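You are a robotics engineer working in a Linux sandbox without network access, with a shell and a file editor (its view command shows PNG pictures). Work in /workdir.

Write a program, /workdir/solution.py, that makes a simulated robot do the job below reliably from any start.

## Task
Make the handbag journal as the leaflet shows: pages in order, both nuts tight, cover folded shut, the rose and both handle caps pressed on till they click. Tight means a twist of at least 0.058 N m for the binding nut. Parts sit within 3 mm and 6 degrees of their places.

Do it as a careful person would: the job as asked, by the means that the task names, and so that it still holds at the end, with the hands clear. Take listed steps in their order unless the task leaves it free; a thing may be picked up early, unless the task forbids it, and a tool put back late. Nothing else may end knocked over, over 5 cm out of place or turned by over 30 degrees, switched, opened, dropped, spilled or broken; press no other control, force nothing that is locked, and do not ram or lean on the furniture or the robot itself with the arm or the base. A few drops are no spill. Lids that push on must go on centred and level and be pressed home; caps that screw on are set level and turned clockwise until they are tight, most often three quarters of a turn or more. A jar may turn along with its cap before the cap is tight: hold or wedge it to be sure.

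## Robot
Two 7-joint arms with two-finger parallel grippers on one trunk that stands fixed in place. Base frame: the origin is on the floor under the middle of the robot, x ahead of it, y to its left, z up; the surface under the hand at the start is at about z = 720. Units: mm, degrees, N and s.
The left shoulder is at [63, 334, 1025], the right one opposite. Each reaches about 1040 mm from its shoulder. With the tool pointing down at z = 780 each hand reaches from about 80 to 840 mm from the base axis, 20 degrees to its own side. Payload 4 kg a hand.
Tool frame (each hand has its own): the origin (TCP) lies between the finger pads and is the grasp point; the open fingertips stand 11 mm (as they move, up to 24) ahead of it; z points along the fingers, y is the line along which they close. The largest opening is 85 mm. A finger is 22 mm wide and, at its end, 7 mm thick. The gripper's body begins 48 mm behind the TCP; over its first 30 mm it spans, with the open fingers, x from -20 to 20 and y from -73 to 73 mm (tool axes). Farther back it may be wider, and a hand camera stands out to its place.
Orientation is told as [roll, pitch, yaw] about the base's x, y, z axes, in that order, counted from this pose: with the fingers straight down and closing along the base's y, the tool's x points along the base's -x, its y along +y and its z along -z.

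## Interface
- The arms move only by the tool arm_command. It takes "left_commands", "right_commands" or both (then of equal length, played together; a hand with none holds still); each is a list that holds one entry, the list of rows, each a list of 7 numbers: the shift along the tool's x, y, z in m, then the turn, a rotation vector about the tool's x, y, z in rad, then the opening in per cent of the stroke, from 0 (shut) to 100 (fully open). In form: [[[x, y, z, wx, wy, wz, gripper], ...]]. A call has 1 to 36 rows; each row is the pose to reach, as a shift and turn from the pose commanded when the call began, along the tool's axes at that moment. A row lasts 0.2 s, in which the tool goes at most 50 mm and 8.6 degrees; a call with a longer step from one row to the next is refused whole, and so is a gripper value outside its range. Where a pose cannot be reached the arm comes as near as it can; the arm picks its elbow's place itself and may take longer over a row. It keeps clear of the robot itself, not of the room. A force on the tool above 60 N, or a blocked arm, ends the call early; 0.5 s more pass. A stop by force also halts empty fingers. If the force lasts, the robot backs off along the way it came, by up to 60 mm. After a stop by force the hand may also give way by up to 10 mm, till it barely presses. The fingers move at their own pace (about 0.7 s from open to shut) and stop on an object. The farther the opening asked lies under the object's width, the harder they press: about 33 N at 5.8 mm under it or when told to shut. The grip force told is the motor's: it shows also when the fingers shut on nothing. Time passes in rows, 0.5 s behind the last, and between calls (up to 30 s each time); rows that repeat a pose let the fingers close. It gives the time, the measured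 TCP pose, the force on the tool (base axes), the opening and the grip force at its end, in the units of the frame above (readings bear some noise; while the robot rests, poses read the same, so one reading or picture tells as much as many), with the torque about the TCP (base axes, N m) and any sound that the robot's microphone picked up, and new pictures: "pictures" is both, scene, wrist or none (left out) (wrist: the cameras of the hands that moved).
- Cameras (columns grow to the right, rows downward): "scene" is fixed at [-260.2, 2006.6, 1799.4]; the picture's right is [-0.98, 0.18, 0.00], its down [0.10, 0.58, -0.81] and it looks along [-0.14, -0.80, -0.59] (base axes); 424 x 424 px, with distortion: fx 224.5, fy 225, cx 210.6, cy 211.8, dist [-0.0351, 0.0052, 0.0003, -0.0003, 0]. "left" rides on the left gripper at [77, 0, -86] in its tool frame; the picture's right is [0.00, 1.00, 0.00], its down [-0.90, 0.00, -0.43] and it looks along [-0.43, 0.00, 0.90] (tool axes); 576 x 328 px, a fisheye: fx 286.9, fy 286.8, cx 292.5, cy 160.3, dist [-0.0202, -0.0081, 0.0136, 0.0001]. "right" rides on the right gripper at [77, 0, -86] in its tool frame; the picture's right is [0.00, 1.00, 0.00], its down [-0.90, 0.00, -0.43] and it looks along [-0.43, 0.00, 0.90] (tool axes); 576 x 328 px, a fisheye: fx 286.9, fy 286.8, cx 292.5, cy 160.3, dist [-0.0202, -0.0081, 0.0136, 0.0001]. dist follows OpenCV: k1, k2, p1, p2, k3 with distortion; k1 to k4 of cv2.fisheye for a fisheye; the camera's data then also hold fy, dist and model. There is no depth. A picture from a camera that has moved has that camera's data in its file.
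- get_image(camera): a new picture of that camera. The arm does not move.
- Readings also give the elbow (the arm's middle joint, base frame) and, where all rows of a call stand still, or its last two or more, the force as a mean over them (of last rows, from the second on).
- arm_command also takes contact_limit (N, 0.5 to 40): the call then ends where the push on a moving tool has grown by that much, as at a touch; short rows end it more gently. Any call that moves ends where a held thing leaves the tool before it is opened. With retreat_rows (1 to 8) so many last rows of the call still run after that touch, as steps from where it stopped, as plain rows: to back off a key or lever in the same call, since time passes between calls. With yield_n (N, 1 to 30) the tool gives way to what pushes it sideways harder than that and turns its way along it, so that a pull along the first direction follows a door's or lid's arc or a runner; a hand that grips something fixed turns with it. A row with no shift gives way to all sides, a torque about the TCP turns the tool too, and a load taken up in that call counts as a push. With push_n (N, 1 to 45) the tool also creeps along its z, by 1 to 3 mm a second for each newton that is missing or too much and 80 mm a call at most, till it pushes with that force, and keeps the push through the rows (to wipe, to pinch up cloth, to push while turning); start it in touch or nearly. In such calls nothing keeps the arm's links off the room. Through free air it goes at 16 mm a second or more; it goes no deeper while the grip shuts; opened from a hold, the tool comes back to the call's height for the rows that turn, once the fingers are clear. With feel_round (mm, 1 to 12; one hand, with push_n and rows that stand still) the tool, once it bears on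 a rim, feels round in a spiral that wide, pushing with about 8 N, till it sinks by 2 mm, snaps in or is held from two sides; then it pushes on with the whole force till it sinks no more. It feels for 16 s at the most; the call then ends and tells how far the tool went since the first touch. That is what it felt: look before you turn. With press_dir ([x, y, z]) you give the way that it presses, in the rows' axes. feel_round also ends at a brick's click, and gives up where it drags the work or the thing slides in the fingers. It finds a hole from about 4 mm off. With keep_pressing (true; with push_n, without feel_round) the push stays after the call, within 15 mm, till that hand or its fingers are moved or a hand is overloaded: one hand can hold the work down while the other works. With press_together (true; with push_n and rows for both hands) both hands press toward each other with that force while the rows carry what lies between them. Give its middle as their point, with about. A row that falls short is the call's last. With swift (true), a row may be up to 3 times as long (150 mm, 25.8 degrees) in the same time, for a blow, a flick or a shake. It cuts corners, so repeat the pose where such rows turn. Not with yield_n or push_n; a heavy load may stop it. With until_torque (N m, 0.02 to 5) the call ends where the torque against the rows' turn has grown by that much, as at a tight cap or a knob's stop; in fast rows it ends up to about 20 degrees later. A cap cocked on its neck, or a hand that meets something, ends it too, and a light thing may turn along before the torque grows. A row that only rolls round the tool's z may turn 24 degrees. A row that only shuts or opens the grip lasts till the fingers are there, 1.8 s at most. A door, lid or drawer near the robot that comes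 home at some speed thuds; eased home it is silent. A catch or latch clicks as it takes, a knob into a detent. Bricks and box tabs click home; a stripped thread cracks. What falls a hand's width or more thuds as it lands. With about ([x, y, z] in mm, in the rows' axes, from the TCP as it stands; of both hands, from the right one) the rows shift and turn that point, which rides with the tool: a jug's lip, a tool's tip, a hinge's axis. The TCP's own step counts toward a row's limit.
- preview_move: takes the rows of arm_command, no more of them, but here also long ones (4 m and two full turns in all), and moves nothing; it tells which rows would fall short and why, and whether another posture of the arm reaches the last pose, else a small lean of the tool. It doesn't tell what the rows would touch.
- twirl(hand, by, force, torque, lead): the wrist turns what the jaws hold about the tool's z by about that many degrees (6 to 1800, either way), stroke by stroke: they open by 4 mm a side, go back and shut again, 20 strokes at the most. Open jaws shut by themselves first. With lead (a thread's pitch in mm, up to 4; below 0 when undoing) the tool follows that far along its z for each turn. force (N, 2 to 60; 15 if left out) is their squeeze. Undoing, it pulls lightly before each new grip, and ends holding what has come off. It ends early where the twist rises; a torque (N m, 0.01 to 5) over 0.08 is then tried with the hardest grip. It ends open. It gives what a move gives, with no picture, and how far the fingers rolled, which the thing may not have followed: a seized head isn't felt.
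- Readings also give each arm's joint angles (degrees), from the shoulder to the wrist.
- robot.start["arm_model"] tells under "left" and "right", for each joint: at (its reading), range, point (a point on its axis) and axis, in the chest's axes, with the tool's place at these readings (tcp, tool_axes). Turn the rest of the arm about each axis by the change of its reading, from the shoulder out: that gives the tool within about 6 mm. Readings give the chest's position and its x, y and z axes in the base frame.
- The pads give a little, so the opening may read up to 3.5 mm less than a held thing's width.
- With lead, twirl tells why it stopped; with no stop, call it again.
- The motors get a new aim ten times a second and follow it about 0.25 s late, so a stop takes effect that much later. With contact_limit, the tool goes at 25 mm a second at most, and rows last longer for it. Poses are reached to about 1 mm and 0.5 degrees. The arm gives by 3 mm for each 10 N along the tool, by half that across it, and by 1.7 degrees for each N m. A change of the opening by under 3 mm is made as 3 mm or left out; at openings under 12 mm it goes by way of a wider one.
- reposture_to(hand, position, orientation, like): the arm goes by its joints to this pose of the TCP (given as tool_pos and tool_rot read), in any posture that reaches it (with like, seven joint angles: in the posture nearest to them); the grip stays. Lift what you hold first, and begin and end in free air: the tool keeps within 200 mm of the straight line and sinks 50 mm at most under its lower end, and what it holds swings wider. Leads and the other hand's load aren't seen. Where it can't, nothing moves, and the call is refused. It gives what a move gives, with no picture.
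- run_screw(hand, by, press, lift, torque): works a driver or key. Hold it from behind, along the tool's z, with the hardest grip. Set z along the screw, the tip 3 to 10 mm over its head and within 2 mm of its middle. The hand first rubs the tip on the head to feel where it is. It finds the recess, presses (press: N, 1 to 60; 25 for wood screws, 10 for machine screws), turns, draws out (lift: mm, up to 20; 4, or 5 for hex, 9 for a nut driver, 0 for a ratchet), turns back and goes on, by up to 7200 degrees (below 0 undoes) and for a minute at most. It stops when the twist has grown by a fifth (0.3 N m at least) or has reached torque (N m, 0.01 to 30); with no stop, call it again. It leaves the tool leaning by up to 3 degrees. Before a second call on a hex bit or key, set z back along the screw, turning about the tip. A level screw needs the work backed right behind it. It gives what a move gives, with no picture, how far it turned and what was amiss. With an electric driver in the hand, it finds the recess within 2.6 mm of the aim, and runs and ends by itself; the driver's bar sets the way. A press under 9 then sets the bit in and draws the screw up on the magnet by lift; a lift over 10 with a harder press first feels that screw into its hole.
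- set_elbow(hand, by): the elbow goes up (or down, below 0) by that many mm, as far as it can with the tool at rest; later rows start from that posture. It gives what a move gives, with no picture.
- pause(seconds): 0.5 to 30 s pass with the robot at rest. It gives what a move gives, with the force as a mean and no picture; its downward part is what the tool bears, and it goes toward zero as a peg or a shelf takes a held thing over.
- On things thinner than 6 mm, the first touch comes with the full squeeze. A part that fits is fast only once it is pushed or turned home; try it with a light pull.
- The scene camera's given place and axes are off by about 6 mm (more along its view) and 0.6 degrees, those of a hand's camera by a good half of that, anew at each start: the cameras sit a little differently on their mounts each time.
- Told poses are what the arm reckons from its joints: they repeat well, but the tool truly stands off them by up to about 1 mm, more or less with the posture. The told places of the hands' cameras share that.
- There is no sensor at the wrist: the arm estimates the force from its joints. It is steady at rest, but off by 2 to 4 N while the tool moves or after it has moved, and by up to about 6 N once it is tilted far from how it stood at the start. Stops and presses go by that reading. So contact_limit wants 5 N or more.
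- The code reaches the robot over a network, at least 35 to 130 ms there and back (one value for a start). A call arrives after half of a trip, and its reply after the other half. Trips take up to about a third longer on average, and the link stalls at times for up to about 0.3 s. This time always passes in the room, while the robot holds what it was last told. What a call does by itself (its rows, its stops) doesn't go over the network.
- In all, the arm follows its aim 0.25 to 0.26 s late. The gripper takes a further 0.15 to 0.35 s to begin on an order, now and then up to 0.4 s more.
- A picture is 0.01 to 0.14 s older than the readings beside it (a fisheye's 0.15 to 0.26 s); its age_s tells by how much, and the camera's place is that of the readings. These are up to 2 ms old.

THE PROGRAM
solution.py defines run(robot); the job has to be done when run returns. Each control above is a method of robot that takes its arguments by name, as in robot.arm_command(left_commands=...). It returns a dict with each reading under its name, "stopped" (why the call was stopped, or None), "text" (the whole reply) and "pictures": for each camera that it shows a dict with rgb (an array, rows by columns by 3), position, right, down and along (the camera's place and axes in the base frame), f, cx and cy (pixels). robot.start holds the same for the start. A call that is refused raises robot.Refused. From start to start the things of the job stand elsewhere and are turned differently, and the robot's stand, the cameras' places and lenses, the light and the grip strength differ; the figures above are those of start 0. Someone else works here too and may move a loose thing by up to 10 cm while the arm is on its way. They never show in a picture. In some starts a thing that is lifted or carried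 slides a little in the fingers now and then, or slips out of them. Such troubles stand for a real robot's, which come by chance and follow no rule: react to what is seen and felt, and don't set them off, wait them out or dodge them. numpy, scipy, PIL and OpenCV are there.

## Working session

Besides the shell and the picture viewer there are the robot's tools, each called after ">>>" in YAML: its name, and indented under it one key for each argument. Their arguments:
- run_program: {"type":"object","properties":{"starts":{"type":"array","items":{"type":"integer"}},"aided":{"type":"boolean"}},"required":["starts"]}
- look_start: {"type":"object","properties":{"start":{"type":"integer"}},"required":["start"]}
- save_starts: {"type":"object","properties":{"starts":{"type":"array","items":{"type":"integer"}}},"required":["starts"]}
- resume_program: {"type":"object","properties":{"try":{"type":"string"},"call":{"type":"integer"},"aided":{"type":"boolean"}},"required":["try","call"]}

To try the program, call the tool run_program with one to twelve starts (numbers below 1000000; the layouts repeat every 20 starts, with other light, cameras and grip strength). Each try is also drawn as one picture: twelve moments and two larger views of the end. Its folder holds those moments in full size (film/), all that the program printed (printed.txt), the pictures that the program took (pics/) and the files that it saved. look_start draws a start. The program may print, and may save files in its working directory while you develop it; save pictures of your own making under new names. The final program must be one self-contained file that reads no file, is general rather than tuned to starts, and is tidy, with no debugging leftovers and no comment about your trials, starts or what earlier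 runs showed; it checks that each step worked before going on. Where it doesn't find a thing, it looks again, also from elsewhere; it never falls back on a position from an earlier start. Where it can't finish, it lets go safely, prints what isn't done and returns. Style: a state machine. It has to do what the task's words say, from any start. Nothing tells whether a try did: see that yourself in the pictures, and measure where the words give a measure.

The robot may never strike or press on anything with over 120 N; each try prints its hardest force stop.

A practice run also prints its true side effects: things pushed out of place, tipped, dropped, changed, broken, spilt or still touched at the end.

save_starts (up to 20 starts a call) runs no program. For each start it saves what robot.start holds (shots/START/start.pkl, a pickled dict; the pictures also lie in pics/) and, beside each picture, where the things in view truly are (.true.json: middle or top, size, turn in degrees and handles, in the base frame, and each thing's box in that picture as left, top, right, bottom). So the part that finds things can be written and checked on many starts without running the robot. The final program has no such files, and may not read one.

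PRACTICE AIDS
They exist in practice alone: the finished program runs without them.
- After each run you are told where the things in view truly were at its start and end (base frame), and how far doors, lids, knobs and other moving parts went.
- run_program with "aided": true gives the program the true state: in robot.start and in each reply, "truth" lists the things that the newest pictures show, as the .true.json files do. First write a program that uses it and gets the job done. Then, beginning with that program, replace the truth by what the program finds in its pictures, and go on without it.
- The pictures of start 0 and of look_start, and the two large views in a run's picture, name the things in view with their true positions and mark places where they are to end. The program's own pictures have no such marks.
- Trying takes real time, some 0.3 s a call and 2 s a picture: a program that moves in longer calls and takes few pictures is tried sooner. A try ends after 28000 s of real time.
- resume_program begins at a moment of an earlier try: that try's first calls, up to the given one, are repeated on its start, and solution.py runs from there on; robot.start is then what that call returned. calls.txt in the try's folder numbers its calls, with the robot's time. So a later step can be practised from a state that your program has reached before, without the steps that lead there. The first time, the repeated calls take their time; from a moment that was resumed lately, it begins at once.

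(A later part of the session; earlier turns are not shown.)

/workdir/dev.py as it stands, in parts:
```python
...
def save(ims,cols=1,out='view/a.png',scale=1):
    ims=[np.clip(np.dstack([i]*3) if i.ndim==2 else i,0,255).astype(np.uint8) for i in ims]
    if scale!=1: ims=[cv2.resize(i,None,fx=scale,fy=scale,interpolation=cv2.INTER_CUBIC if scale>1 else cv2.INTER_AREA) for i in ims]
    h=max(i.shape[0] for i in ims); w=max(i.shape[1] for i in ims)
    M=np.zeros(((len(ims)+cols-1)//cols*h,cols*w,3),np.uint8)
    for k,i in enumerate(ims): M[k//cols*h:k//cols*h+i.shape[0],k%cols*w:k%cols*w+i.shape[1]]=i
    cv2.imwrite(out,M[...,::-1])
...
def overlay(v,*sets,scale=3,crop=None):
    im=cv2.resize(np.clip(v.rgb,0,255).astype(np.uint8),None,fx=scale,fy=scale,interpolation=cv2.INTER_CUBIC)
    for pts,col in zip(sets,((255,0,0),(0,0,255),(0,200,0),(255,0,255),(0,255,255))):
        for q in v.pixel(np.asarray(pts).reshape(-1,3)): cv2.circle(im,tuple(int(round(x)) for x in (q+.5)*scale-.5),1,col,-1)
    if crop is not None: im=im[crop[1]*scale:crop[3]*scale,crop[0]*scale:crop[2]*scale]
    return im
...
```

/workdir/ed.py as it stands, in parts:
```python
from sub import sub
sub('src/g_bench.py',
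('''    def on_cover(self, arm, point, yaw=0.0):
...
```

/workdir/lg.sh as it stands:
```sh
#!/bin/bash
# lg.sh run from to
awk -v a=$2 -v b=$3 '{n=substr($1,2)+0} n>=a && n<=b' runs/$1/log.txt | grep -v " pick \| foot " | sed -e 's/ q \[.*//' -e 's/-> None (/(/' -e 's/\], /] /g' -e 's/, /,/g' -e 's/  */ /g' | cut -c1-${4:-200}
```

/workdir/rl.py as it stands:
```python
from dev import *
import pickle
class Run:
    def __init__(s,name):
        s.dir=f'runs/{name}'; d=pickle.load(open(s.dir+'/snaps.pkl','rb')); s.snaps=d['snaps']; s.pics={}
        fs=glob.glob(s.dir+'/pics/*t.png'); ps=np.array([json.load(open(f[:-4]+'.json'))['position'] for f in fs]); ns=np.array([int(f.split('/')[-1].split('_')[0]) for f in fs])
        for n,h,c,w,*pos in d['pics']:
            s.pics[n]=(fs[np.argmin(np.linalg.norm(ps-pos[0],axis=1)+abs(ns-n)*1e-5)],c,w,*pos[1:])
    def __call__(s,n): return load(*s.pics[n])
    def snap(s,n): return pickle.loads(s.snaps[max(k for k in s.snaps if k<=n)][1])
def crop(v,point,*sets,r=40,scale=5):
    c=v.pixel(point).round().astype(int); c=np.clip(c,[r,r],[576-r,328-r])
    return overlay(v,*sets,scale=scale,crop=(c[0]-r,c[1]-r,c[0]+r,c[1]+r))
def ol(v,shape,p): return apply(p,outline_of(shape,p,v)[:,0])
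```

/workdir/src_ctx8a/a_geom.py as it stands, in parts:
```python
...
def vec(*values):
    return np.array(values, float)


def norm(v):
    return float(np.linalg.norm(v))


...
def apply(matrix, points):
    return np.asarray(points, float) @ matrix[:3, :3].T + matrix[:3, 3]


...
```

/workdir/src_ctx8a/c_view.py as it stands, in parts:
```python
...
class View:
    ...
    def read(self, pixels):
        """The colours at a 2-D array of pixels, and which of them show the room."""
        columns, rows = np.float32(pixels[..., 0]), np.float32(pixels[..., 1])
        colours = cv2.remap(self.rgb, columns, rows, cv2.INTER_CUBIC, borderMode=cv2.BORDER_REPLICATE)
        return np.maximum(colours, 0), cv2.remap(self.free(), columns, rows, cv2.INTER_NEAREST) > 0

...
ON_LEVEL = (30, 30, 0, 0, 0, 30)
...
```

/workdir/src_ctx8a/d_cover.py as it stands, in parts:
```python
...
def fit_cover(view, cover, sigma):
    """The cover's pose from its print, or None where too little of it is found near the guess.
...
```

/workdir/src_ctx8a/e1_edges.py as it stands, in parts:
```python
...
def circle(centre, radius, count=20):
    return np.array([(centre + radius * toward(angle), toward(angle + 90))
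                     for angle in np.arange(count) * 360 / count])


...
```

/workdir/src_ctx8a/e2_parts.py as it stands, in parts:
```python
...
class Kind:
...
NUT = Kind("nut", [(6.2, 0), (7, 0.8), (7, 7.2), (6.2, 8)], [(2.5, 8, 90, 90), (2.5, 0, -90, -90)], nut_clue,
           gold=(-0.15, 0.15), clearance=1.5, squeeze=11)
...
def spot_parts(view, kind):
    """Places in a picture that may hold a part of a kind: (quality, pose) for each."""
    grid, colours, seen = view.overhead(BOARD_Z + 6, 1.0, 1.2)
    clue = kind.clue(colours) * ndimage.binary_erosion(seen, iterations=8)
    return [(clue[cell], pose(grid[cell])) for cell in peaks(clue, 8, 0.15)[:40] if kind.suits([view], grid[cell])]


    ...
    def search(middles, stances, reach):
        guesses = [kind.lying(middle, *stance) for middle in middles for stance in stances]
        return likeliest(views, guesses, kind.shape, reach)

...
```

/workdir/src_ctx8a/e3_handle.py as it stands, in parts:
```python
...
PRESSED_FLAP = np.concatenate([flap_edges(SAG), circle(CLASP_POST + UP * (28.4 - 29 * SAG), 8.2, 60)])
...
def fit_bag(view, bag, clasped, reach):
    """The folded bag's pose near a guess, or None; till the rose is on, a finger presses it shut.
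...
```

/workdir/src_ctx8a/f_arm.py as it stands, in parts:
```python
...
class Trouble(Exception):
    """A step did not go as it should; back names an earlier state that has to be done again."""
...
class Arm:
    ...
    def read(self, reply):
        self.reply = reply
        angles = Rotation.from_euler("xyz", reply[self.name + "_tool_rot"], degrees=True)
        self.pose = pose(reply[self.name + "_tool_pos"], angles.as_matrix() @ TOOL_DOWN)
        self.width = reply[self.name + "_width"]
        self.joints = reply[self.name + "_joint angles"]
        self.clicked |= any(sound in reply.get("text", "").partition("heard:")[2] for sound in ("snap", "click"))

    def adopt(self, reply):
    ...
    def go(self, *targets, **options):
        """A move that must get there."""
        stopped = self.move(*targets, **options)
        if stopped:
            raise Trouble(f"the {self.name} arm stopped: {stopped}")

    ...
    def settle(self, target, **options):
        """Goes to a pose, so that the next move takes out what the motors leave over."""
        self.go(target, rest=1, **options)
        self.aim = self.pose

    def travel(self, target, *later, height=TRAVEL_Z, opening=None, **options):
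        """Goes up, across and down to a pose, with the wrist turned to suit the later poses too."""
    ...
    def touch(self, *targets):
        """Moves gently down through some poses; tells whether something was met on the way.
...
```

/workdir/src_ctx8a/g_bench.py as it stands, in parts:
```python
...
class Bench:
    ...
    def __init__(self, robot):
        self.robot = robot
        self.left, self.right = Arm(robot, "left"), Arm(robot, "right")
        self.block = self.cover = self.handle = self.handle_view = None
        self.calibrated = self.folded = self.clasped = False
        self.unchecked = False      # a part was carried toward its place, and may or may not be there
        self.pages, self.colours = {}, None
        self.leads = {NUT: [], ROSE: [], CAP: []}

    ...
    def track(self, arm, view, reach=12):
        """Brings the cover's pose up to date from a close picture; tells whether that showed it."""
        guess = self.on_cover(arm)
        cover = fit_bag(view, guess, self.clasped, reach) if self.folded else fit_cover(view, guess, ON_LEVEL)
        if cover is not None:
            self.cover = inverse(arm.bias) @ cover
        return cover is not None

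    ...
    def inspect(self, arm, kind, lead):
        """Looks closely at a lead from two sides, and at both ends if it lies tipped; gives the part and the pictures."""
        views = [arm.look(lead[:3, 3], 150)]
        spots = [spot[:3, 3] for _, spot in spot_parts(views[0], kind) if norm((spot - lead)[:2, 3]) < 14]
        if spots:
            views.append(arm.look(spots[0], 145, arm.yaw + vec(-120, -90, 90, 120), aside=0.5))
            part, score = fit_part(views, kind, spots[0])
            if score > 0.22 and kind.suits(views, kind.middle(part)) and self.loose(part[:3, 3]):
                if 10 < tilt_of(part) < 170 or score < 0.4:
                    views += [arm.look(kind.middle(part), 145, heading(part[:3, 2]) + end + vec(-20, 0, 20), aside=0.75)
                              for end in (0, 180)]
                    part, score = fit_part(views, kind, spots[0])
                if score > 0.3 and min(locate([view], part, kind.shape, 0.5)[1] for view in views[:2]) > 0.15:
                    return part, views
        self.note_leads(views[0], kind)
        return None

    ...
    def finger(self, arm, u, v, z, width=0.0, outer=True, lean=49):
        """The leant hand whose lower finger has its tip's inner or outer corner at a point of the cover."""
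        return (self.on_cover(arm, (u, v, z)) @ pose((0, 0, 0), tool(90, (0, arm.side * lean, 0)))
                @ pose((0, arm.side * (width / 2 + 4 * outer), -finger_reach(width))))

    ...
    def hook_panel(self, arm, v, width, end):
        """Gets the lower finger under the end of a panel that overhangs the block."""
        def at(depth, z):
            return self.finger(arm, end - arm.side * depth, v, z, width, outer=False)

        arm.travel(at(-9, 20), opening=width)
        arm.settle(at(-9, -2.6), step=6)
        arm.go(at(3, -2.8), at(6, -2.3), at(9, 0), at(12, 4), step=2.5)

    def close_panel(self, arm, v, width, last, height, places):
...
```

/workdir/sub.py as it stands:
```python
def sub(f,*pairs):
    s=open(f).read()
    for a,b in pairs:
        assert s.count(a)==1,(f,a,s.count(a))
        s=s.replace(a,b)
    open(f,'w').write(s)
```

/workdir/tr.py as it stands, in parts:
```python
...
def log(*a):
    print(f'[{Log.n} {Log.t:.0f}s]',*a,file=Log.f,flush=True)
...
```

View /workdir/view/a.png

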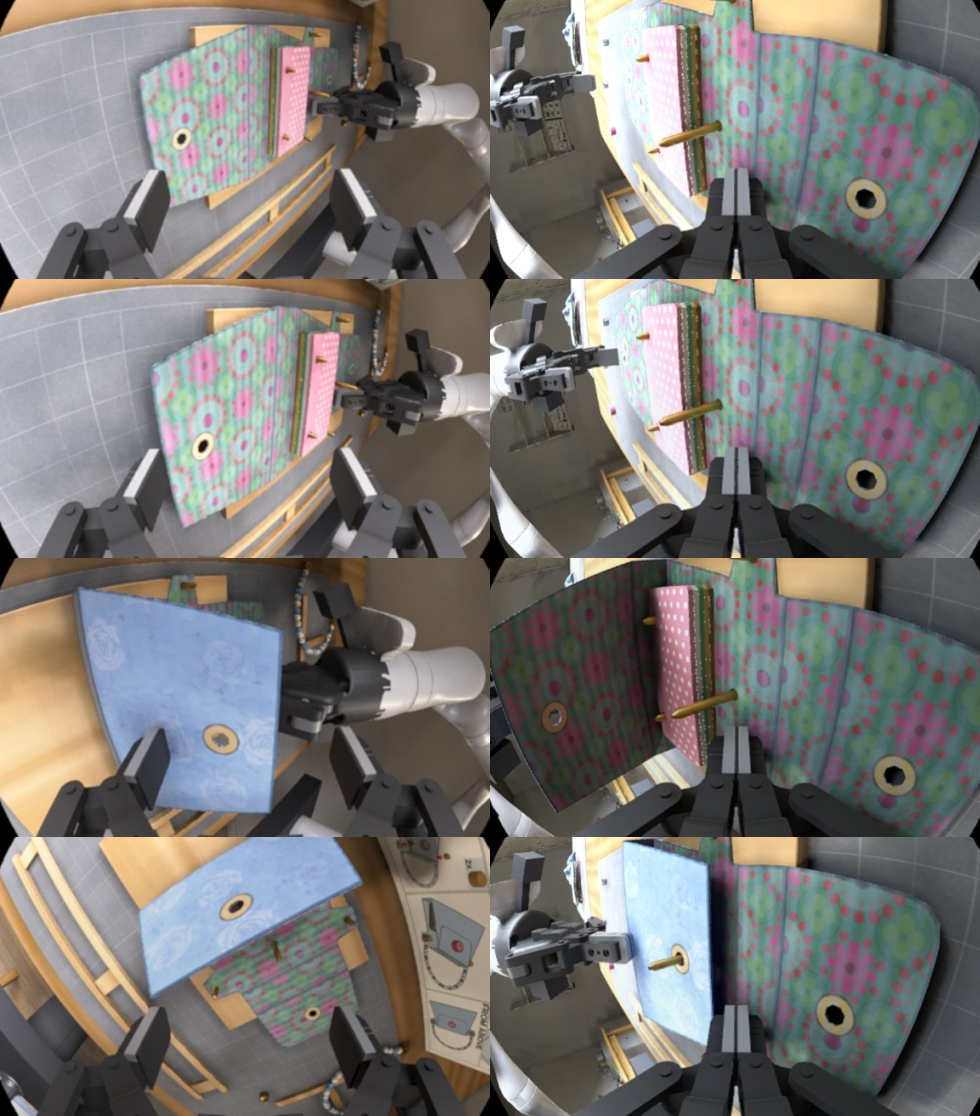

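```bash
cd /workdir; python3 -c "
from rl import *
ims=[]
for s,n in ((46,179),(46,195),(49,172),(49,188),(47,193),(51,207)):
    r=Run(f'028_start{s}'); v=r(n); d=r.snap(n); c=d['right']['bias']@d['cover']
    ims.append(crop(v,apply(c,(-22,0,28)),apply(c,PRESSED_FLAP[::3,0]),r=75,scale=2))
save(ims,3)"; for s in 46 49 47; do grep -A16 "== FOLD_FLAP" runs/028_start$s/log.txt | grep "touch\|push\|locate" | head -4 | sed -e 's/ q \[.*//' -e 's/, /,/g' | cut -c1-170; done
```

```text
[176 349s]    right touch ([480.3,19.1,772.6],-0.0,131.0) -> True ([480.2,18.3,794.3],0.2,131.0) w 0.0 F [-1.5,-2.2,1.7]
[177 350s]    right push 7 -> None ([479.9,18.5,793.5],0.3,130.8) w 0.0 F [-1.8,-2.2,6.8]
[178 355s]    right push 9 [0.01,-21.45,-0.0] -> None ([480.3,-1.4,784.9],0.3,130.9) w 0.0 F [-3.0,-3.9,9.1]
[179 357s]    locate ['V179'] ([512.3,48.6,734.8],90.0,0.0) -> [([516.8,54.6,734.8],90.0,0.0),0.22]
[169 339s]    right touch ([572.2,27.4,772.8],-0.7,131.0) -> True ([570.9,26.5,794.5],-0.6,131.1) w 0.0 F [-0.2,-0.5,1.6]
[170 340s]    right push 7 -> None ([571.1,26.8,793.9],-0.5,130.9) w 0.0 F [-1.0,-0.9,5.6]
[171 345s]    right push 9 [-0.27,-21.4,-0.0] -> None ([571.3,8.5,785.7],-0.5,130.7) w 0.0 F [-3.9,-2.2,9.9]
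[172 346s]    locate ['V172'] ([604.5,56.6,735.0],89.3,0.0) -> [([611.0,64.6,735.0],87.3,0.0),0.19]
[190 365s]    right touch ([470.3,-104.0,772.8],0.6,131.0) -> True ([470.2,-103.8,779.6],0.7,130.9) w 0.0 F [-0.2,-2.8,0.6]
[191 366s]    right push 7 -> None ([470.3,-103.9,779.4],0.8,130.7) w 0.0 F [-1.2,-3.3,7.3]
[192 371s]    right push 9 [0.34,-22.21,-0.0] -> None ([469.6,-119.0,780.7],1.1,130.1) w 0.0 F [-0.4,4.6,9.0]
[193 373s]    locate ['V193'] ([502.0,-74.1,735.0],90.6,0.0) -> [([503.5,-77.6,735.0],90.6,0.0),0.43]
```

View /workdir/view/a.png

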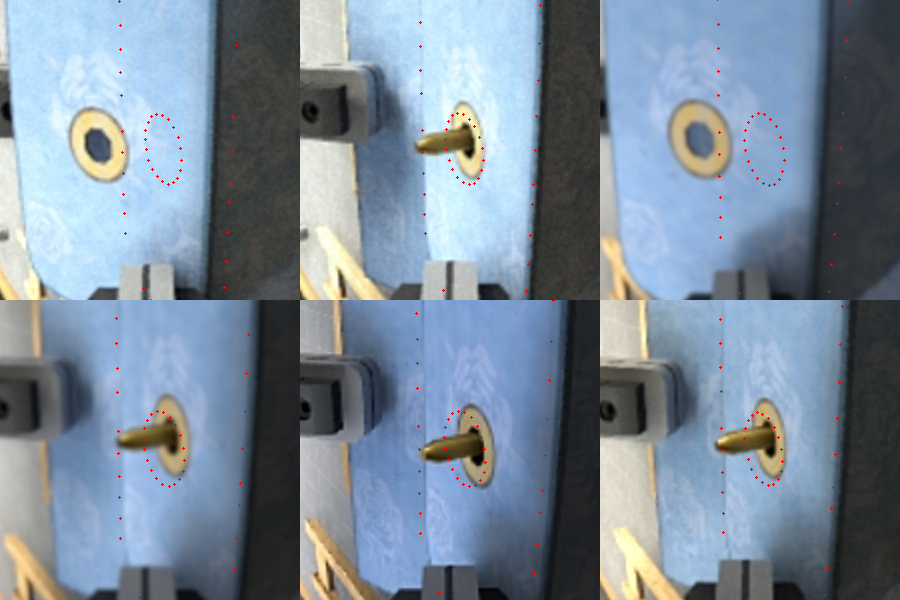

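```bash
cd /workdir && cat > folds.py <<'EOF'
import glob,re,sys
for f in sorted(sum((glob.glob(f'runs/{p}_*/log.txt') for p in sys.argv[1:]),[])):
    L=open(f).read().split('\n'); out=[]; on=False
    for l in L:
        if '== ' in l: on='FOLD' in l; out+= ['|'+l.split('== ')[1][5:7]] if on else []
        if not on: continue
        m=re.search(r'corner (left|right) -> \[(.*)\]',l)
        if m:
            c=[float(x) for x in m[2].split(',')]
            s=f'{m[1][0]}({c[0]:.1f},{c[1]:.1f},{c[2]:.1f})'
            if c[2]>10 and s not in out[-2:]: out.append(s)
        m=re.search(r'(left push 14|right push 9).* F \[(.*?)\]',l)
        if m: out.append('F'+m[2].split(',')[1].strip())
        m=re.search(r'locate .*, ([\d.]+)\]$',l)
        if m: out.append('s'+m[1])
        if 'XX' in l: out.append('XX')
    if out: print(f.split('/')[1][:3]+f.split('start')[1].split('/')[0].rjust(3),' '.join(out)[:260])
EOF
python3 folds.py 025 026 028
```

```text
025  0 |FR l(17.6,-1.1,40.7) l(18.3,-1.5,30.8) l(20.8,-0.6,30.3) l(21.5,-0.5,30.1) l(25.0,-0.7,29.2) l(25.7,-0.4,28.0) l(27.7,-1.1,27.4) l(28.0,-1.2,25.1) F2.6 |FL r(-14.7,31.7,43.4) r(-14.6,31.7,40.8) r(-18.3,32.1,39.6) r(-18.4,31.9,39.1) r(-21.1,32.3,38.0) r(-21.4,
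025 13 |FR l(17.0,-0.3,39.7) l(16.7,0.4,30.9) l(20.7,0.2,29.4) l(21.2,-0.1,24.9) F1.4 |FL r(-13.0,32.4,43.8) r(-13.0,32.5,26.5) s0.34
025 14 |FR l(17.0,-0.5,40.5) l(17.2,-0.7,31.3) l(21.1,-0.6,30.8) l(21.6,-0.9,30.6) l(24.7,-0.9,29.1) l(24.8,-0.7,28.6) l(27.2,-0.6,27.3) l(27.1,-0.7,25.2) F1.2 |FL r(-13.6,30.4,43.9) r(-13.9,31.1,41.1) r(-18.1,31.6,39.3) r(-18.2,31.7,39.1) r(-21.3,31.5,37.6) r(-21.8,
025 16 |FR l(17.4,-0.8,40.4) l(17.5,0.1,30.8) l(22.0,-0.1,29.1) l(22.5,0.1,27.4) F2.4 |FL r(-14.1,32.0,43.0) r(-13.9,32.9,26.8) s0.35
025 18 |FR l(18.0,0.1,39.9) l(18.0,-0.0,30.7) l(21.6,0.1,30.1) l(22.8,0.2,29.6) l(25.4,0.3,29.4) l(26.8,-0.4,28.7) l(28.3,0.2,27.9) l(28.4,-0.5,25.5) F1.5 |FL r(-14.1,31.7,43.0) r(-13.8,31.6,41.4) r(-17.8,31.6,39.9) r(-18.6,31.6,39.4) r(-20.7,32.1,38.5) r(-21.4,32.0,
025  2 |FR l(18.2,0.8,39.6) l(18.9,0.8,30.9) l(22.6,0.3,30.3) l(22.9,0.1,30.1) l(25.9,-0.0,29.0) l(26.8,0.3,27.8) l(29.2,-0.0,27.0) l(29.6,0.1,26.0) F3.8 |FL r(-13.7,31.8,43.3) r(-13.0,31.9,26.3) s0.41
025  5 |FR l(17.1,-0.3,39.8) l(17.6,-0.8,30.9) l(21.1,0.0,29.1) l(21.7,-0.4,24.6) F2.7 |FL r(-13.9,31.4,43.4) r(-14.4,32.4,26.4) s0.33
026 11 |FR l(20.8,-0.5,29.8) l(26.8,-0.7,25.1) F5.0 |FL r(-13.2,31.7,25.5) F6.2 r(-27.6,32.2,26.5) s0.42
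026 18 |FR l(20.1,-0.3,30.4) l(28.4,-1.4,25.2) F0.8 |FL r(-13.1,31.7,40.3) F-0.6 r(-32.6,31.9,31.9) s0.21 XX |FL r(-13.3,31.5,39.9) F5.9 r(-28.9,32.1,27.0) s0.43
026 23 |FR l(21.3,-1.0,29.7) l(26.8,-0.2,25.5) F4.8 |FL r(-13.3,31.4,26.5) F4.4 r(-28.3,32.3,27.4) s0.44
026 29 |FR l(20.6,-0.4,29.9) l(27.5,-0.6,25.4) F2.9 |FL r(-14.8,31.6,39.4) F-0.8 r(-32.7,32.7,28.1) s0.38
026 30 |FR l(20.3,0.3,30.1) l(27.3,-0.2,25.6) F4.3 |FL r(-13.9,31.5,26.0) F1.5 r(-30.7,32.2,27.3) s0.39
026 37 |FR l(21.1,0.6,29.4) l(26.1,-0.1,25.2) F3.9 |FL r(-14.1,32.3,40.4) F-1.0 r(-34.5,32.2,31.7) s0.16 XX |FL r(-13.4,32.4,26.4) F5.6 r(-28.9,33.1,27.3) s0.34
026 39 |FR l(19.0,-0.2,30.1) l(27.5,0.1,25.6) F2.3 |FL r(-14.1,32.1,26.7) F0.7 r(-30.5,33.4,27.9) s0.38
028 46 |FR l(20.8,0.7,29.5) l(28.0,0.2,25.2) F3.9 |FL r(-14.6,32.4,39.9) F-3.9 r(-34.5,32.0,31.3) s0.22 XX |FL r(-13.2,31.8,26.2) F0.9 r(-31.3,32.2,27.6) s0.41
028 47 |FR l(20.4,0.1,29.4) l(27.2,0.3,24.9) F2.9 |FL r(-13.8,32.0,25.7) F4.6 r(-28.7,33.0,27.1) s0.43
028 49 |FR l(19.7,-0.3,29.9) l(28.3,-0.7,25.6) F2.5 |FL r(-14.6,33.1,40.1) F-2.2 r(-32.8,32.7,31.9) s0.19 XX |FL r(-13.6,32.5,25.9) F7.5 r(-28.3,33.4,26.8) s0.38
028 51 |FR l(20.0,0.2,29.9) l(26.9,0.7,25.0) F3.8 |FL r(-13.7,31.9,26.4) F5.9 r(-29.9,32.2,27.8) s0.4
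028 58 |FR l(16.7,0.9,26.0) l(32.1,0.5,16.2) F7.7 |FL r(-20.2,30.2,53.1) F7.4 r(-25.1,30.0,51.4) s0.25
```

```bash
cd /workdir && python3 - <<'EOF'
from sub import sub
sub('src/f_arm.py',('''        self.joints = reply[self.name + "_joint angles"]
''','''        self.joints = reply[self.name + "_joint angles"]
        self.force = vec(*reply[self.name + "_wrist_force"])
'''))
sub('src/g_bench.py',('''        """Gets the lower finger under the end of a panel that overhangs the block."""
        def at(depth, z):
            return self.finger(arm, end - arm.side * depth, v, z, width, outer=False)

        arm.travel(at(-9, 20), opening=width)
        arm.settle(at(-9, -2.6), step=6)
        arm.go(at(3, -2.8), at(6, -2.3), at(9, 0), at(12, 4), step=2.5)
''','''        """Feels for the board, and slides the lower finger just over it, under a panel that overhangs the block."""
        def at(depth, z):
            return self.finger(arm, end - arm.side * depth, v, z, width, outer=False)

        arm.travel(at(-9, 20), opening=width)
        arm.settle(at(-9, 3), step=6)
        arm.touch(at(-9, -8))
        low = np.clip((arm.pose - at(-9, 0))[2, 3] + 1.0, -5, -2.8)
        arm.go(at(-8, low), rest=2)
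        free = arm.force
        arm.go(at(3, low), at(6, low + 0.5), at(9, 0), at(12, 4), step=2.5, rest=2)
        if norm((arm.force - free)[:2]) > 7:
            arm.go(at(-9, 4), step=5)
            raise Trouble("the finger did not get under the panel")
'''),
('''        cover = fit_bag(view, guess, self.clasped, reach) if self.folded else fit_cover(view, guess, ON_LEVEL)
''','''        if self.folded:
            cover = fit_bag(view, guess, self.clasped, reach)
        else:
            cover = fit_cover(view, guess, ON_LEVEL, (-137, 0) if self.creased else (-137, 175))
'''),
("self.calibrated = self.folded = self.clasped = False","self.calibrated = self.creased = self.folded = self.clasped = False"))
EOF
for s in 43 44 45; do echo == $s; ./lg.sh 028_start$s 40 600 150 | grep "==\|XX\|DROP\|true\|fit_part" | sed -e 's/ [0-9]*s\]/]/' -e 's/fit_part //' -e "s/'//g" -e 's/ real.*//' | head -${N:-48}; done | cut -c1-125 | head -100
```

```text
== 43
[51] == SEAT_COVER
[52] == CALIBRATE
[52] == SET_NUTS
[58] [V55,V58] nut [349.64,355.57,732.0] -> [([349.5,355.1,724.8] 0.0,0.0),0.46]
[58] true [351.0,355.0,730.0] yaw -61.0 tilt 0 | fit [349.5,355.1,728.8] dir 0 tilt 0
[66] DROP 0.4 -32 ([406.6,248.1,779.7] -150.1,31.9)
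[69] XX Trouble dropped on purpose
[71] == SET_NUTS
[82] [V79,V82] nut [300.62,44.99,732.0] -> [([298.1,53.5,764.1] 4.0,84.6),0.24]
[82] true [385.0,249.0,732.0] yaw 92.0 tilt 90 | fit [298.4,49.5,764.5] dir -86 tilt 85
[85] [V79,V82,V84,V85] nut [300.62,44.99,732.0] -> [([301.5,45.1,727.9] 0.0,0.0),0.24]
[85] true [385.0,249.0,732.0] yaw 92.0 tilt 90 | fit [301.5,45.1,731.9] dir 0 tilt 0
[90] [V87,V90] nut [300.59,-0.43,732.0] -> [([299.4,2.3,726.8] 0.2,85.1),0.3]
[90] true [385.0,249.0,732.0] yaw 92.0 tilt 90 | fit [299.3,6.3,727.2] dir 91 tilt 85
[96] [V87,V90,V93,V96] nut [300.59,-0.43,732.0] -> [([304.8,5.2,747.1] -0.1,98.7),0.22]
[96] true [385.0,249.0,732.0] yaw 92.0 tilt 90 | fit [304.8,1.2,746.5] dir -90 tilt 99
[102] [V99,V102] nut [348.96,58.22,732.0] -> [([354.0,66.1,751.0] 67.3,90.9),0.26]
[102] true [385.0,249.0,732.0] yaw 92.0 tilt 90 | fit [350.0,66.2,750.9] dir 179 tilt 91
[108] [V99,V102,V105,V108] nut [348.96,58.22,732.0] -> [([345.2,62.8,732.1] 2.2,92.1),0.28]
[108] true [385.0,249.0,732.0] yaw 92.0 tilt 90 | fit [345.4,58.8,731.9] dir -88 tilt 92
[114] [V111,V114] nut [324.05,86.87,732.0] -> [([326.3,83.9,730.1] -0.8,84.4),0.3]
[114] true [385.0,249.0,732.0] yaw 92.0 tilt 90 | fit [326.3,87.9,730.5] dir 89 tilt 84
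[120] [V111,V114,V117,V120] nut [324.05,86.87,732.0] -> [([318.5,82.3,734.1] 1.9,66.2),0.39]
[120] true [385.0,249.0,732.0] yaw 92.0 tilt 90 | fit [314.9,82.3,735.7] dir -179 tilt 66
[123] XX Trouble the nut is not where it was
[125] == SET_NUTS
[130] [V127,V130] nut [321.71,87.72,732.0] -> [([317.3,84.1,732.9] -71.8,90.6),0.45]
[130] true [385.0,249.0,732.0] yaw 92.0 tilt 90 | fit [313.3,84.0,732.8] dir -179 tilt 91
[136] [V133,V136] nut [371.29,44.7,732.0] -> [([375.0,47.9,727.6] -5.5,38.0),0.29]
[136] true [385.0,249.0,732.0] yaw 92.0 tilt 90 | fit [373.2,46.3,730.7] dir -139 tilt 38
[142] [V133,V136,V139,V142] nut [371.29,44.7,732.0] -> [([373.0,47.7,727.8] -2.9,26.9),0.27]
[142] true [385.0,249.0,732.0] yaw 92.0 tilt 90 | fit [372.0,46.2,731.4] dir -123 tilt 27
[148] [V145,V148] nut [306.28,86.64,732.0] -> [([307.3,81.3,747.0] -113.6,84.1),0.3]
[148] true [385.0,249.0,732.0] yaw 92.0 tilt 90 | fit [311.2,81.3,747.4] dir 0 tilt 84
[154] [V145,V148,V151,V154] nut [306.28,86.64,732.0] -> [([308.2,80.6,746.1] -2.5,71.0),0.27]
[154] true [385.0,249.0,732.0] yaw 92.0 tilt 90 | fit [308.4,84.4,747.4] dir 87 tilt 71
[160] [V157,V160] nut [300.81,46.16,732.0] -> [([301.5,45.7,727.9] 0.0,0.0),0.29]
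[160] true [385.0,249.0,732.0] yaw 92.0 tilt 90 | fit [301.5,45.7,731.9] dir 0 tilt 0
[166] [V157,V160,V163,V166] nut [300.81,46.16,732.0] -> [([300.7,48.4,727.9] 1.6,23.1),0.29]
[166] true [385.0,249.0,732.0] yaw 92.0 tilt 90 | fit [300.9,46.9,731.6] dir -83 tilt 23
[172] [V169,V172] nut [351.11,152.24,732.0] -> [([356.2,157.9,739.8] -29.8,91.9),0.46]
[172] true [385.0,249.0,732.0] yaw 92.0 tilt 90 | fit [360.2,157.8,739.6] dir -1 tilt 92
[178] [V175,V178] nut [348.74,57.44,732.0] -> [([352.8,61.0,734.2] 110.4,85.4),0.29]
[178] true [385.0,249.0,732.0] yaw 92.0 tilt 90 | fit [348.8,61.1,734.5] dir 178 tilt 85
[184] [V175,V178,V181,V184] nut [348.74,57.44,732.0] -> [([344.9,63.0,732.3] 2.6,96.9),0.27]
[184] true [385.0,249.0,732.0] yaw 92.0 tilt 90 | fit [345.1,59.1,731.9] dir -88 tilt 97
[190] [V187,V190] nut [416.7,215.57,732.0] -> [([421.1,211.4,731.2] -107.3,91.8),0.27]
[190] true [385.0,249.0,732.0] yaw 92.0 tilt 90 | fit [417.1,211.3,731.1] dir -180 tilt 92
== 44
[47] DROP 0.4 -17 ([474.5,242.4,779.8] -164.9,16.8)
[50] XX Trouble dropped on purpose
[52] == SET_NUTS
[60] [V57,V60] nut [468.37,240.95,732.0] -> [([468.2,240.7,725.9] 0.0,0.0),0.5]
[60] true [469.0,241.0,730.0] yaw 56.0 tilt 0 | fit [468.2,240.7,729.9] dir 0 tilt 0
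[68] DROP 0.0 -7 ([467.8,240.8,779.2] -165.1,6.6)
[71] XX Trouble dropped on purpose
[73] == SET_NUTS
[78] [V75,V78] nut [462.56,240.01,732.0] -> [([461.9,239.5,725.0] 0.0,0.0),0.48]
[78] true [463.0,239.0,730.0] yaw 48.0 tilt 0 | fit [461.9,239.5,729.0] dir 0 tilt 0
[86] DROP 0.0 -24 ([459.0,239.4,780.2] -180.0,23.4)
[89] XX Trouble dropped on purpose
[91] == SET_NUTS
[102] [V99,V102] nut [422.14,8.12,732.0] -> [([423.4,13.7,760.0] -3.2,114.6),0.32]
[102] true [436.0,236.0,732.0] yaw -180.0 tilt 90 | fit [423.3,10.0,758.3] dir -91 tilt 115
[105] [V99,V102,V104,V105] nut [422.14,8.12,732.0] -> [([422.9,8.1,728.9] 0.0,0.0),0.25]
[105] true [436.0,236.0,732.0] yaw -180.0 tilt 90 | fit [422.9,8.1,732.9] dir 0 tilt 0
[110] [V107,V110] nut [353.02,9.66,732.0] -> [([352.5,8.9,729.9] 0.0,0.0),0.26]
[110] true [436.0,236.0,732.0] yaw -180.0 tilt 90 | fit [352.5,8.9,733.9] dir 0 tilt 0
[116] [V107,V110,V113,V116] nut [353.02,9.66,732.0] -> [([352.7,8.9,729.1] 0.0,0.0),0.25]
[116] true [436.0,236.0,732.0] yaw -180.0 tilt 90 | fit [352.7,8.9,733.1] dir 0 tilt 0
[122] [V119,V122] nut [424.14,193.54,732.0] -> [([425.0,198.1,729.8] 0.9,35.9),0.29]
[122] true [436.0,236.0,732.0] yaw -180.0 tilt 90 | fit [425.0,195.8,733.0] dir -89 tilt 36
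[128] [V119,V122,V125,V128] nut [424.14,193.54,732.0] -> [([425.2,193.1,729.0] 0.0,0.0),0.25]
[128] true [436.0,236.0,732.0] yaw -180.0 tilt 90 | fit [425.2,193.1,733.0] dir 0 tilt 0
[134] [V131,V134] nut [354.9,195.05,732.0] -> [([354.8,193.4,729.7] 0.0,0.0),0.26]
[134] true [436.0,236.0,732.0] yaw -180.0 tilt 90 | fit [354.8,193.4,733.7] dir 0 tilt 0
[140] [V131,V134,V137,V140] nut [354.9,195.05,732.0] -> [([355.1,193.9,729.1] 0.0,0.0),0.25]
[140] true [436.0,236.0,732.0] yaw -180.0 tilt 90 | fit [355.1,193.9,733.1] dir 0 tilt 0
[146] [V143,V146] nut [405.62,208.09,732.0] -> [([417.0,213.0,741.5] -3.7,75.1),0.51]
[146] true [436.0,236.0,732.0] yaw -180.0 tilt 90 | fit [413.2,213.0,742.6] dir 180 tilt 75
[152] [V143,V146,V149,V152] nut [405.62,208.09,732.0] -> [([398.8,209.0,732.1] 177.9,95.3),0.24]
[152] true [436.0,236.0,732.0] yaw -180.0 tilt 90 | fit [402.8,209.2,731.8] dir 3 tilt 95
[158] [V155,V158] nut [428.29,236.5,732.0] -> [([425.5,239.4,730.3] 2.9,83.0),0.35]
[158] true [436.0,236.0,732.0] yaw -180.0 tilt 90 | fit [425.7,235.4,730.8] dir -87 tilt 83
[164] [V155,V158,V161,V164] nut [428.29,236.5,732.0] -> [([435.2,239.3,733.1] 3.4,88.8),0.38]
[164] true [436.0,236.0,732.0] yaw -180.0 tilt 90 | fit [435.4,235.3,733.2] dir -87 tilt 89
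[172] XX Trouble the fingers did not close on the part
[174] == SET_NUTS
[180] [V177,V180] nut [427.81,235.83,732.0] -> [([424.2,232.0,724.1] -0.8,90.2),0.35]
[180] true [436.0,236.0,732.0] yaw -180.0 tilt 90 | fit [424.2,236.0,724.1] dir 89 tilt 90
[186] [V177,V180,V183,V186] nut [427.81,235.83,732.0] -> [([426.5,233.5,731.6] -3.4,64.0),0.31]
[186] true [436.0,236.0,732.0] yaw -180.0 tilt 90 | fit [422.9,233.5,733.4] dir -179 tilt 64
[189] XX Trouble the nut is not where it was
[191] == SET_NUTS
[196] [V193,V196] nut [427.9,236.24,732.0] -> [([426.1,231.5,730.6] 4.5,98.0),0.34]
[196] true [436.0,236.0,732.0] yaw -180.0 tilt 90 | fit [425.8,235.4,730.0] dir 95 tilt 98
[202] [V193,V196,V199,V202] nut [427.9,236.24,732.0] -> [([419.3,234.3,731.9] 135.1,91.8),0.25]
== 45
[47] DROP 0.8 2 ([566.1,109.2,778.6] -149.8,2.2)
```

```bash
cd /workdir && python3 -c "
from rl import *
ims=[]
for s,n,t in ((43,73,(385,249,732)),(43,75,(385,249,732)),(44,155,(436,236,732)),(44,158,(436,236,732))):
    r=Run(f'028_start{s}'); n=min(k for k in r.pics if k>=n); v=r(n)
    L=[p[:3,3] for q,p in spot_parts(v,NUT) if q>.3]
    ims.append(overlay(v,circle(vec(*t),14,24)[:,0],np.concatenate([circle(p,9,12)[:,0] for p in L]),scale=1))
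save(ims,2)"; for s in 43 44 45; do grep "leads" runs/028_start$s/log.txt | sed -n 3,6p | cut -c1-170; done;  ./lg.sh 028_start45 40 600 150 | grep "XX\|DROP\|true" | sed -e 's/ [0-9]*s\]/]/' | cut -c1-110 | head -30
```

```text
[75 174s]    leads nut V75 [(0.99, 368, 227), (0.96, 297, 227), (0.95, 369, 39), (0.92, 348, 241), (0.89, 441, 254), (0.88, 349, 268)]
[76 176s]    leads nut V76 [(0.99, 368, 227), (0.98, 298, 225), (0.95, 369, 39), (0.92, 348, 241), (0.9, 441, 254), (0.88, 417, 216)]
[77 179s]    leads nut V77 [(1.02, 298, 43), (1.0, 370, 44), (0.99, 368, 227), (0.98, 298, 225), (0.92, 348, 241), (0.9, 441, 254)]
[85 201s]    leads nut V79 [(1.05, 304, -5), (1.04, 325, 88), (1.04, 303, 88), (1.0, 370, 44), (1.0, 348, -33), (0.99, 368, 227)]
[93 182s]    leads nut V93 [(1.0, 423, 191), (0.94, 354, 189), (0.88, 497, 221), (0.83, 402, 204), (0.82, 471, 179), (0.68, 423, 235)]
[95 186s]    leads nut V95 [(1.0, 423, 191), (0.99, 352, 193), (0.98, 421, 3), (0.88, 497, 221), (0.88, 423, 236), (0.83, 402, 204)]
[96 188s]    leads nut V96 [(1.0, 423, 191), (0.99, 352, 193), (0.98, 421, 3), (0.88, 497, 221), (0.88, 423, 236), (0.83, 402, 204)]
[97 190s]    leads nut V97 [(1.02, 422, 6), (1.0, 351, 7), (1.0, 423, 191), (0.99, 352, 193), (0.98, 425, 237), (0.96, 472, 179)]
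[56 128s]    leads nut V56 [(1.08, 601, 394), (0.95, 465, 186), (0.93, 462, 3), (0.92, 393, 186), (0.87, 564, 109), (0.86, 391, 4)]
[76 162s]    leads nut V76 [(1.2, 620, 258), (0.95, 465, 186), (0.93, 462, 3), (0.92, 393, 186), (0.87, 564, 109), (0.86, 391, 4)]
[97 198s]    leads nut V97 [(0.95, 465, 186), (0.93, 462, 3), (0.92, 393, 186), (0.87, 564, 109), (0.86, 391, 4), (0.81, 440, 200)]
[99 202s]    leads nut V99 [(0.95, 465, 186), (0.93, 462, 3), (0.92, 393, 186), (0.9, 562, 106), (0.86, 391, 4), (0.85, 607, 179)]
[47] DROP 0.8 2 ([566.1,109.2,778.6] -149.8,2.2)
[50] XX Trouble dropped on purpose
[61] true [602.0,394.0,730.0] yaw 108.0 tilt 0 | fit [602.1,393.8,729.0] dir 0 tilt 0
[69] DROP 0.4 18 ([601.3,260.2,779.8] -165.0,18.8)
[72] XX Trouble dropped on purpose
[82] true [620.0,262.0,730.0] yaw 68.0 tilt 180 | fit [620.3,261.3,729.3] dir 0 tilt 0
[90] DROP 0.4 1 ([609.7,180.2,778.8] -135.0,0.1)
[93] XX Trouble dropped on purpose
[106] true [566.0,110.0,739.0] yaw -107.0 tilt 0 | fit [472.0,191.4,765.7] dir 0 tilt 0
[109] true [566.0,110.0,739.0] yaw -107.0 tilt 0 | fit [464.7,192.3,732.5] dir -83 tilt 26
[114] true [566.0,110.0,739.0] yaw -107.0 tilt 0 | fit [510.9,179.8,731.8] dir 0 tilt 95
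[120] true [566.0,110.0,739.0] yaw -107.0 tilt 0 | fit [395.4,189.4,744.4] dir -180 tilt 97
[126] true [566.0,110.0,739.0] yaw -107.0 tilt 0 | fit [395.4,189.9,732.2] dir 0 tilt 0
[132] true [566.0,110.0,739.0] yaw -107.0 tilt 0 | fit [442.0,206.2,738.1] dir -2 tilt 78
[138] true [566.0,110.0,739.0] yaw -107.0 tilt 0 | fit [437.5,203.8,735.7] dir 91 tilt 82
[144] true [566.0,110.0,739.0] yaw -107.0 tilt 0 | fit [464.8,6.2,759.7] dir 90 tilt 66
[147] true [566.0,110.0,739.0] yaw -107.0 tilt 0 | fit [464.4,5.2,732.3] dir 0 tilt 0
[152] true [566.0,110.0,739.0] yaw -107.0 tilt 0 | fit [391.8,13.9,760.1] dir -92 tilt 92
[155] true [566.0,110.0,739.0] yaw -107.0 tilt 0 | fit [394.9,6.7,732.6] dir -88 tilt 16
[160] true [566.0,110.0,739.0] yaw -107.0 tilt 0 | fit [399.2,234.8,728.4] dir 0 tilt 89
[166] true [566.0,110.0,739.0] yaw -107.0 tilt 0 | fit [395.7,236.8,734.0] dir 88 tilt 73
[172] true [566.0,110.0,739.0] yaw -107.0 tilt 0 | fit [398.8,234.2,732.6] dir 0 tilt 93
[178] true [566.0,110.0,739.0] yaw -107.0 tilt 0 | fit [396.0,236.5,734.6] dir 89 tilt 69
[184] true [566.0,110.0,739.0] yaw -107.0 tilt 0 | fit [566.3,109.9,739.1] dir 0 tilt 0
[207] true [560.0,98.0,759.0] yaw -92.0 tilt 0 | fit [464.4,5.3,732.7] dir 0 tilt 0
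[213] true [560.0,98.0,759.0] yaw -92.0 tilt 0 | fit [464.6,5.2,733.0] dir 0 tilt 0
[220] true [560.0,98.0,759.0] yaw -92.0 tilt 0 | fit [396.7,7.2,734.3] dir -133 tilt 25
[226] true [560.0,98.0,759.0] yaw -92.0 tilt 0 | fit [394.8,5.1,732.1] dir 0 tilt 0
[232] true [560.0,98.0,759.0] yaw -92.0 tilt 0 | fit [439.7,18.8,734.4] dir 90 tilt 82
[238] true [560.0,98.0,759.0] yaw -92.0 tilt 0 | fit [443.2,21.7,736.2] dir -1 tilt 95
```

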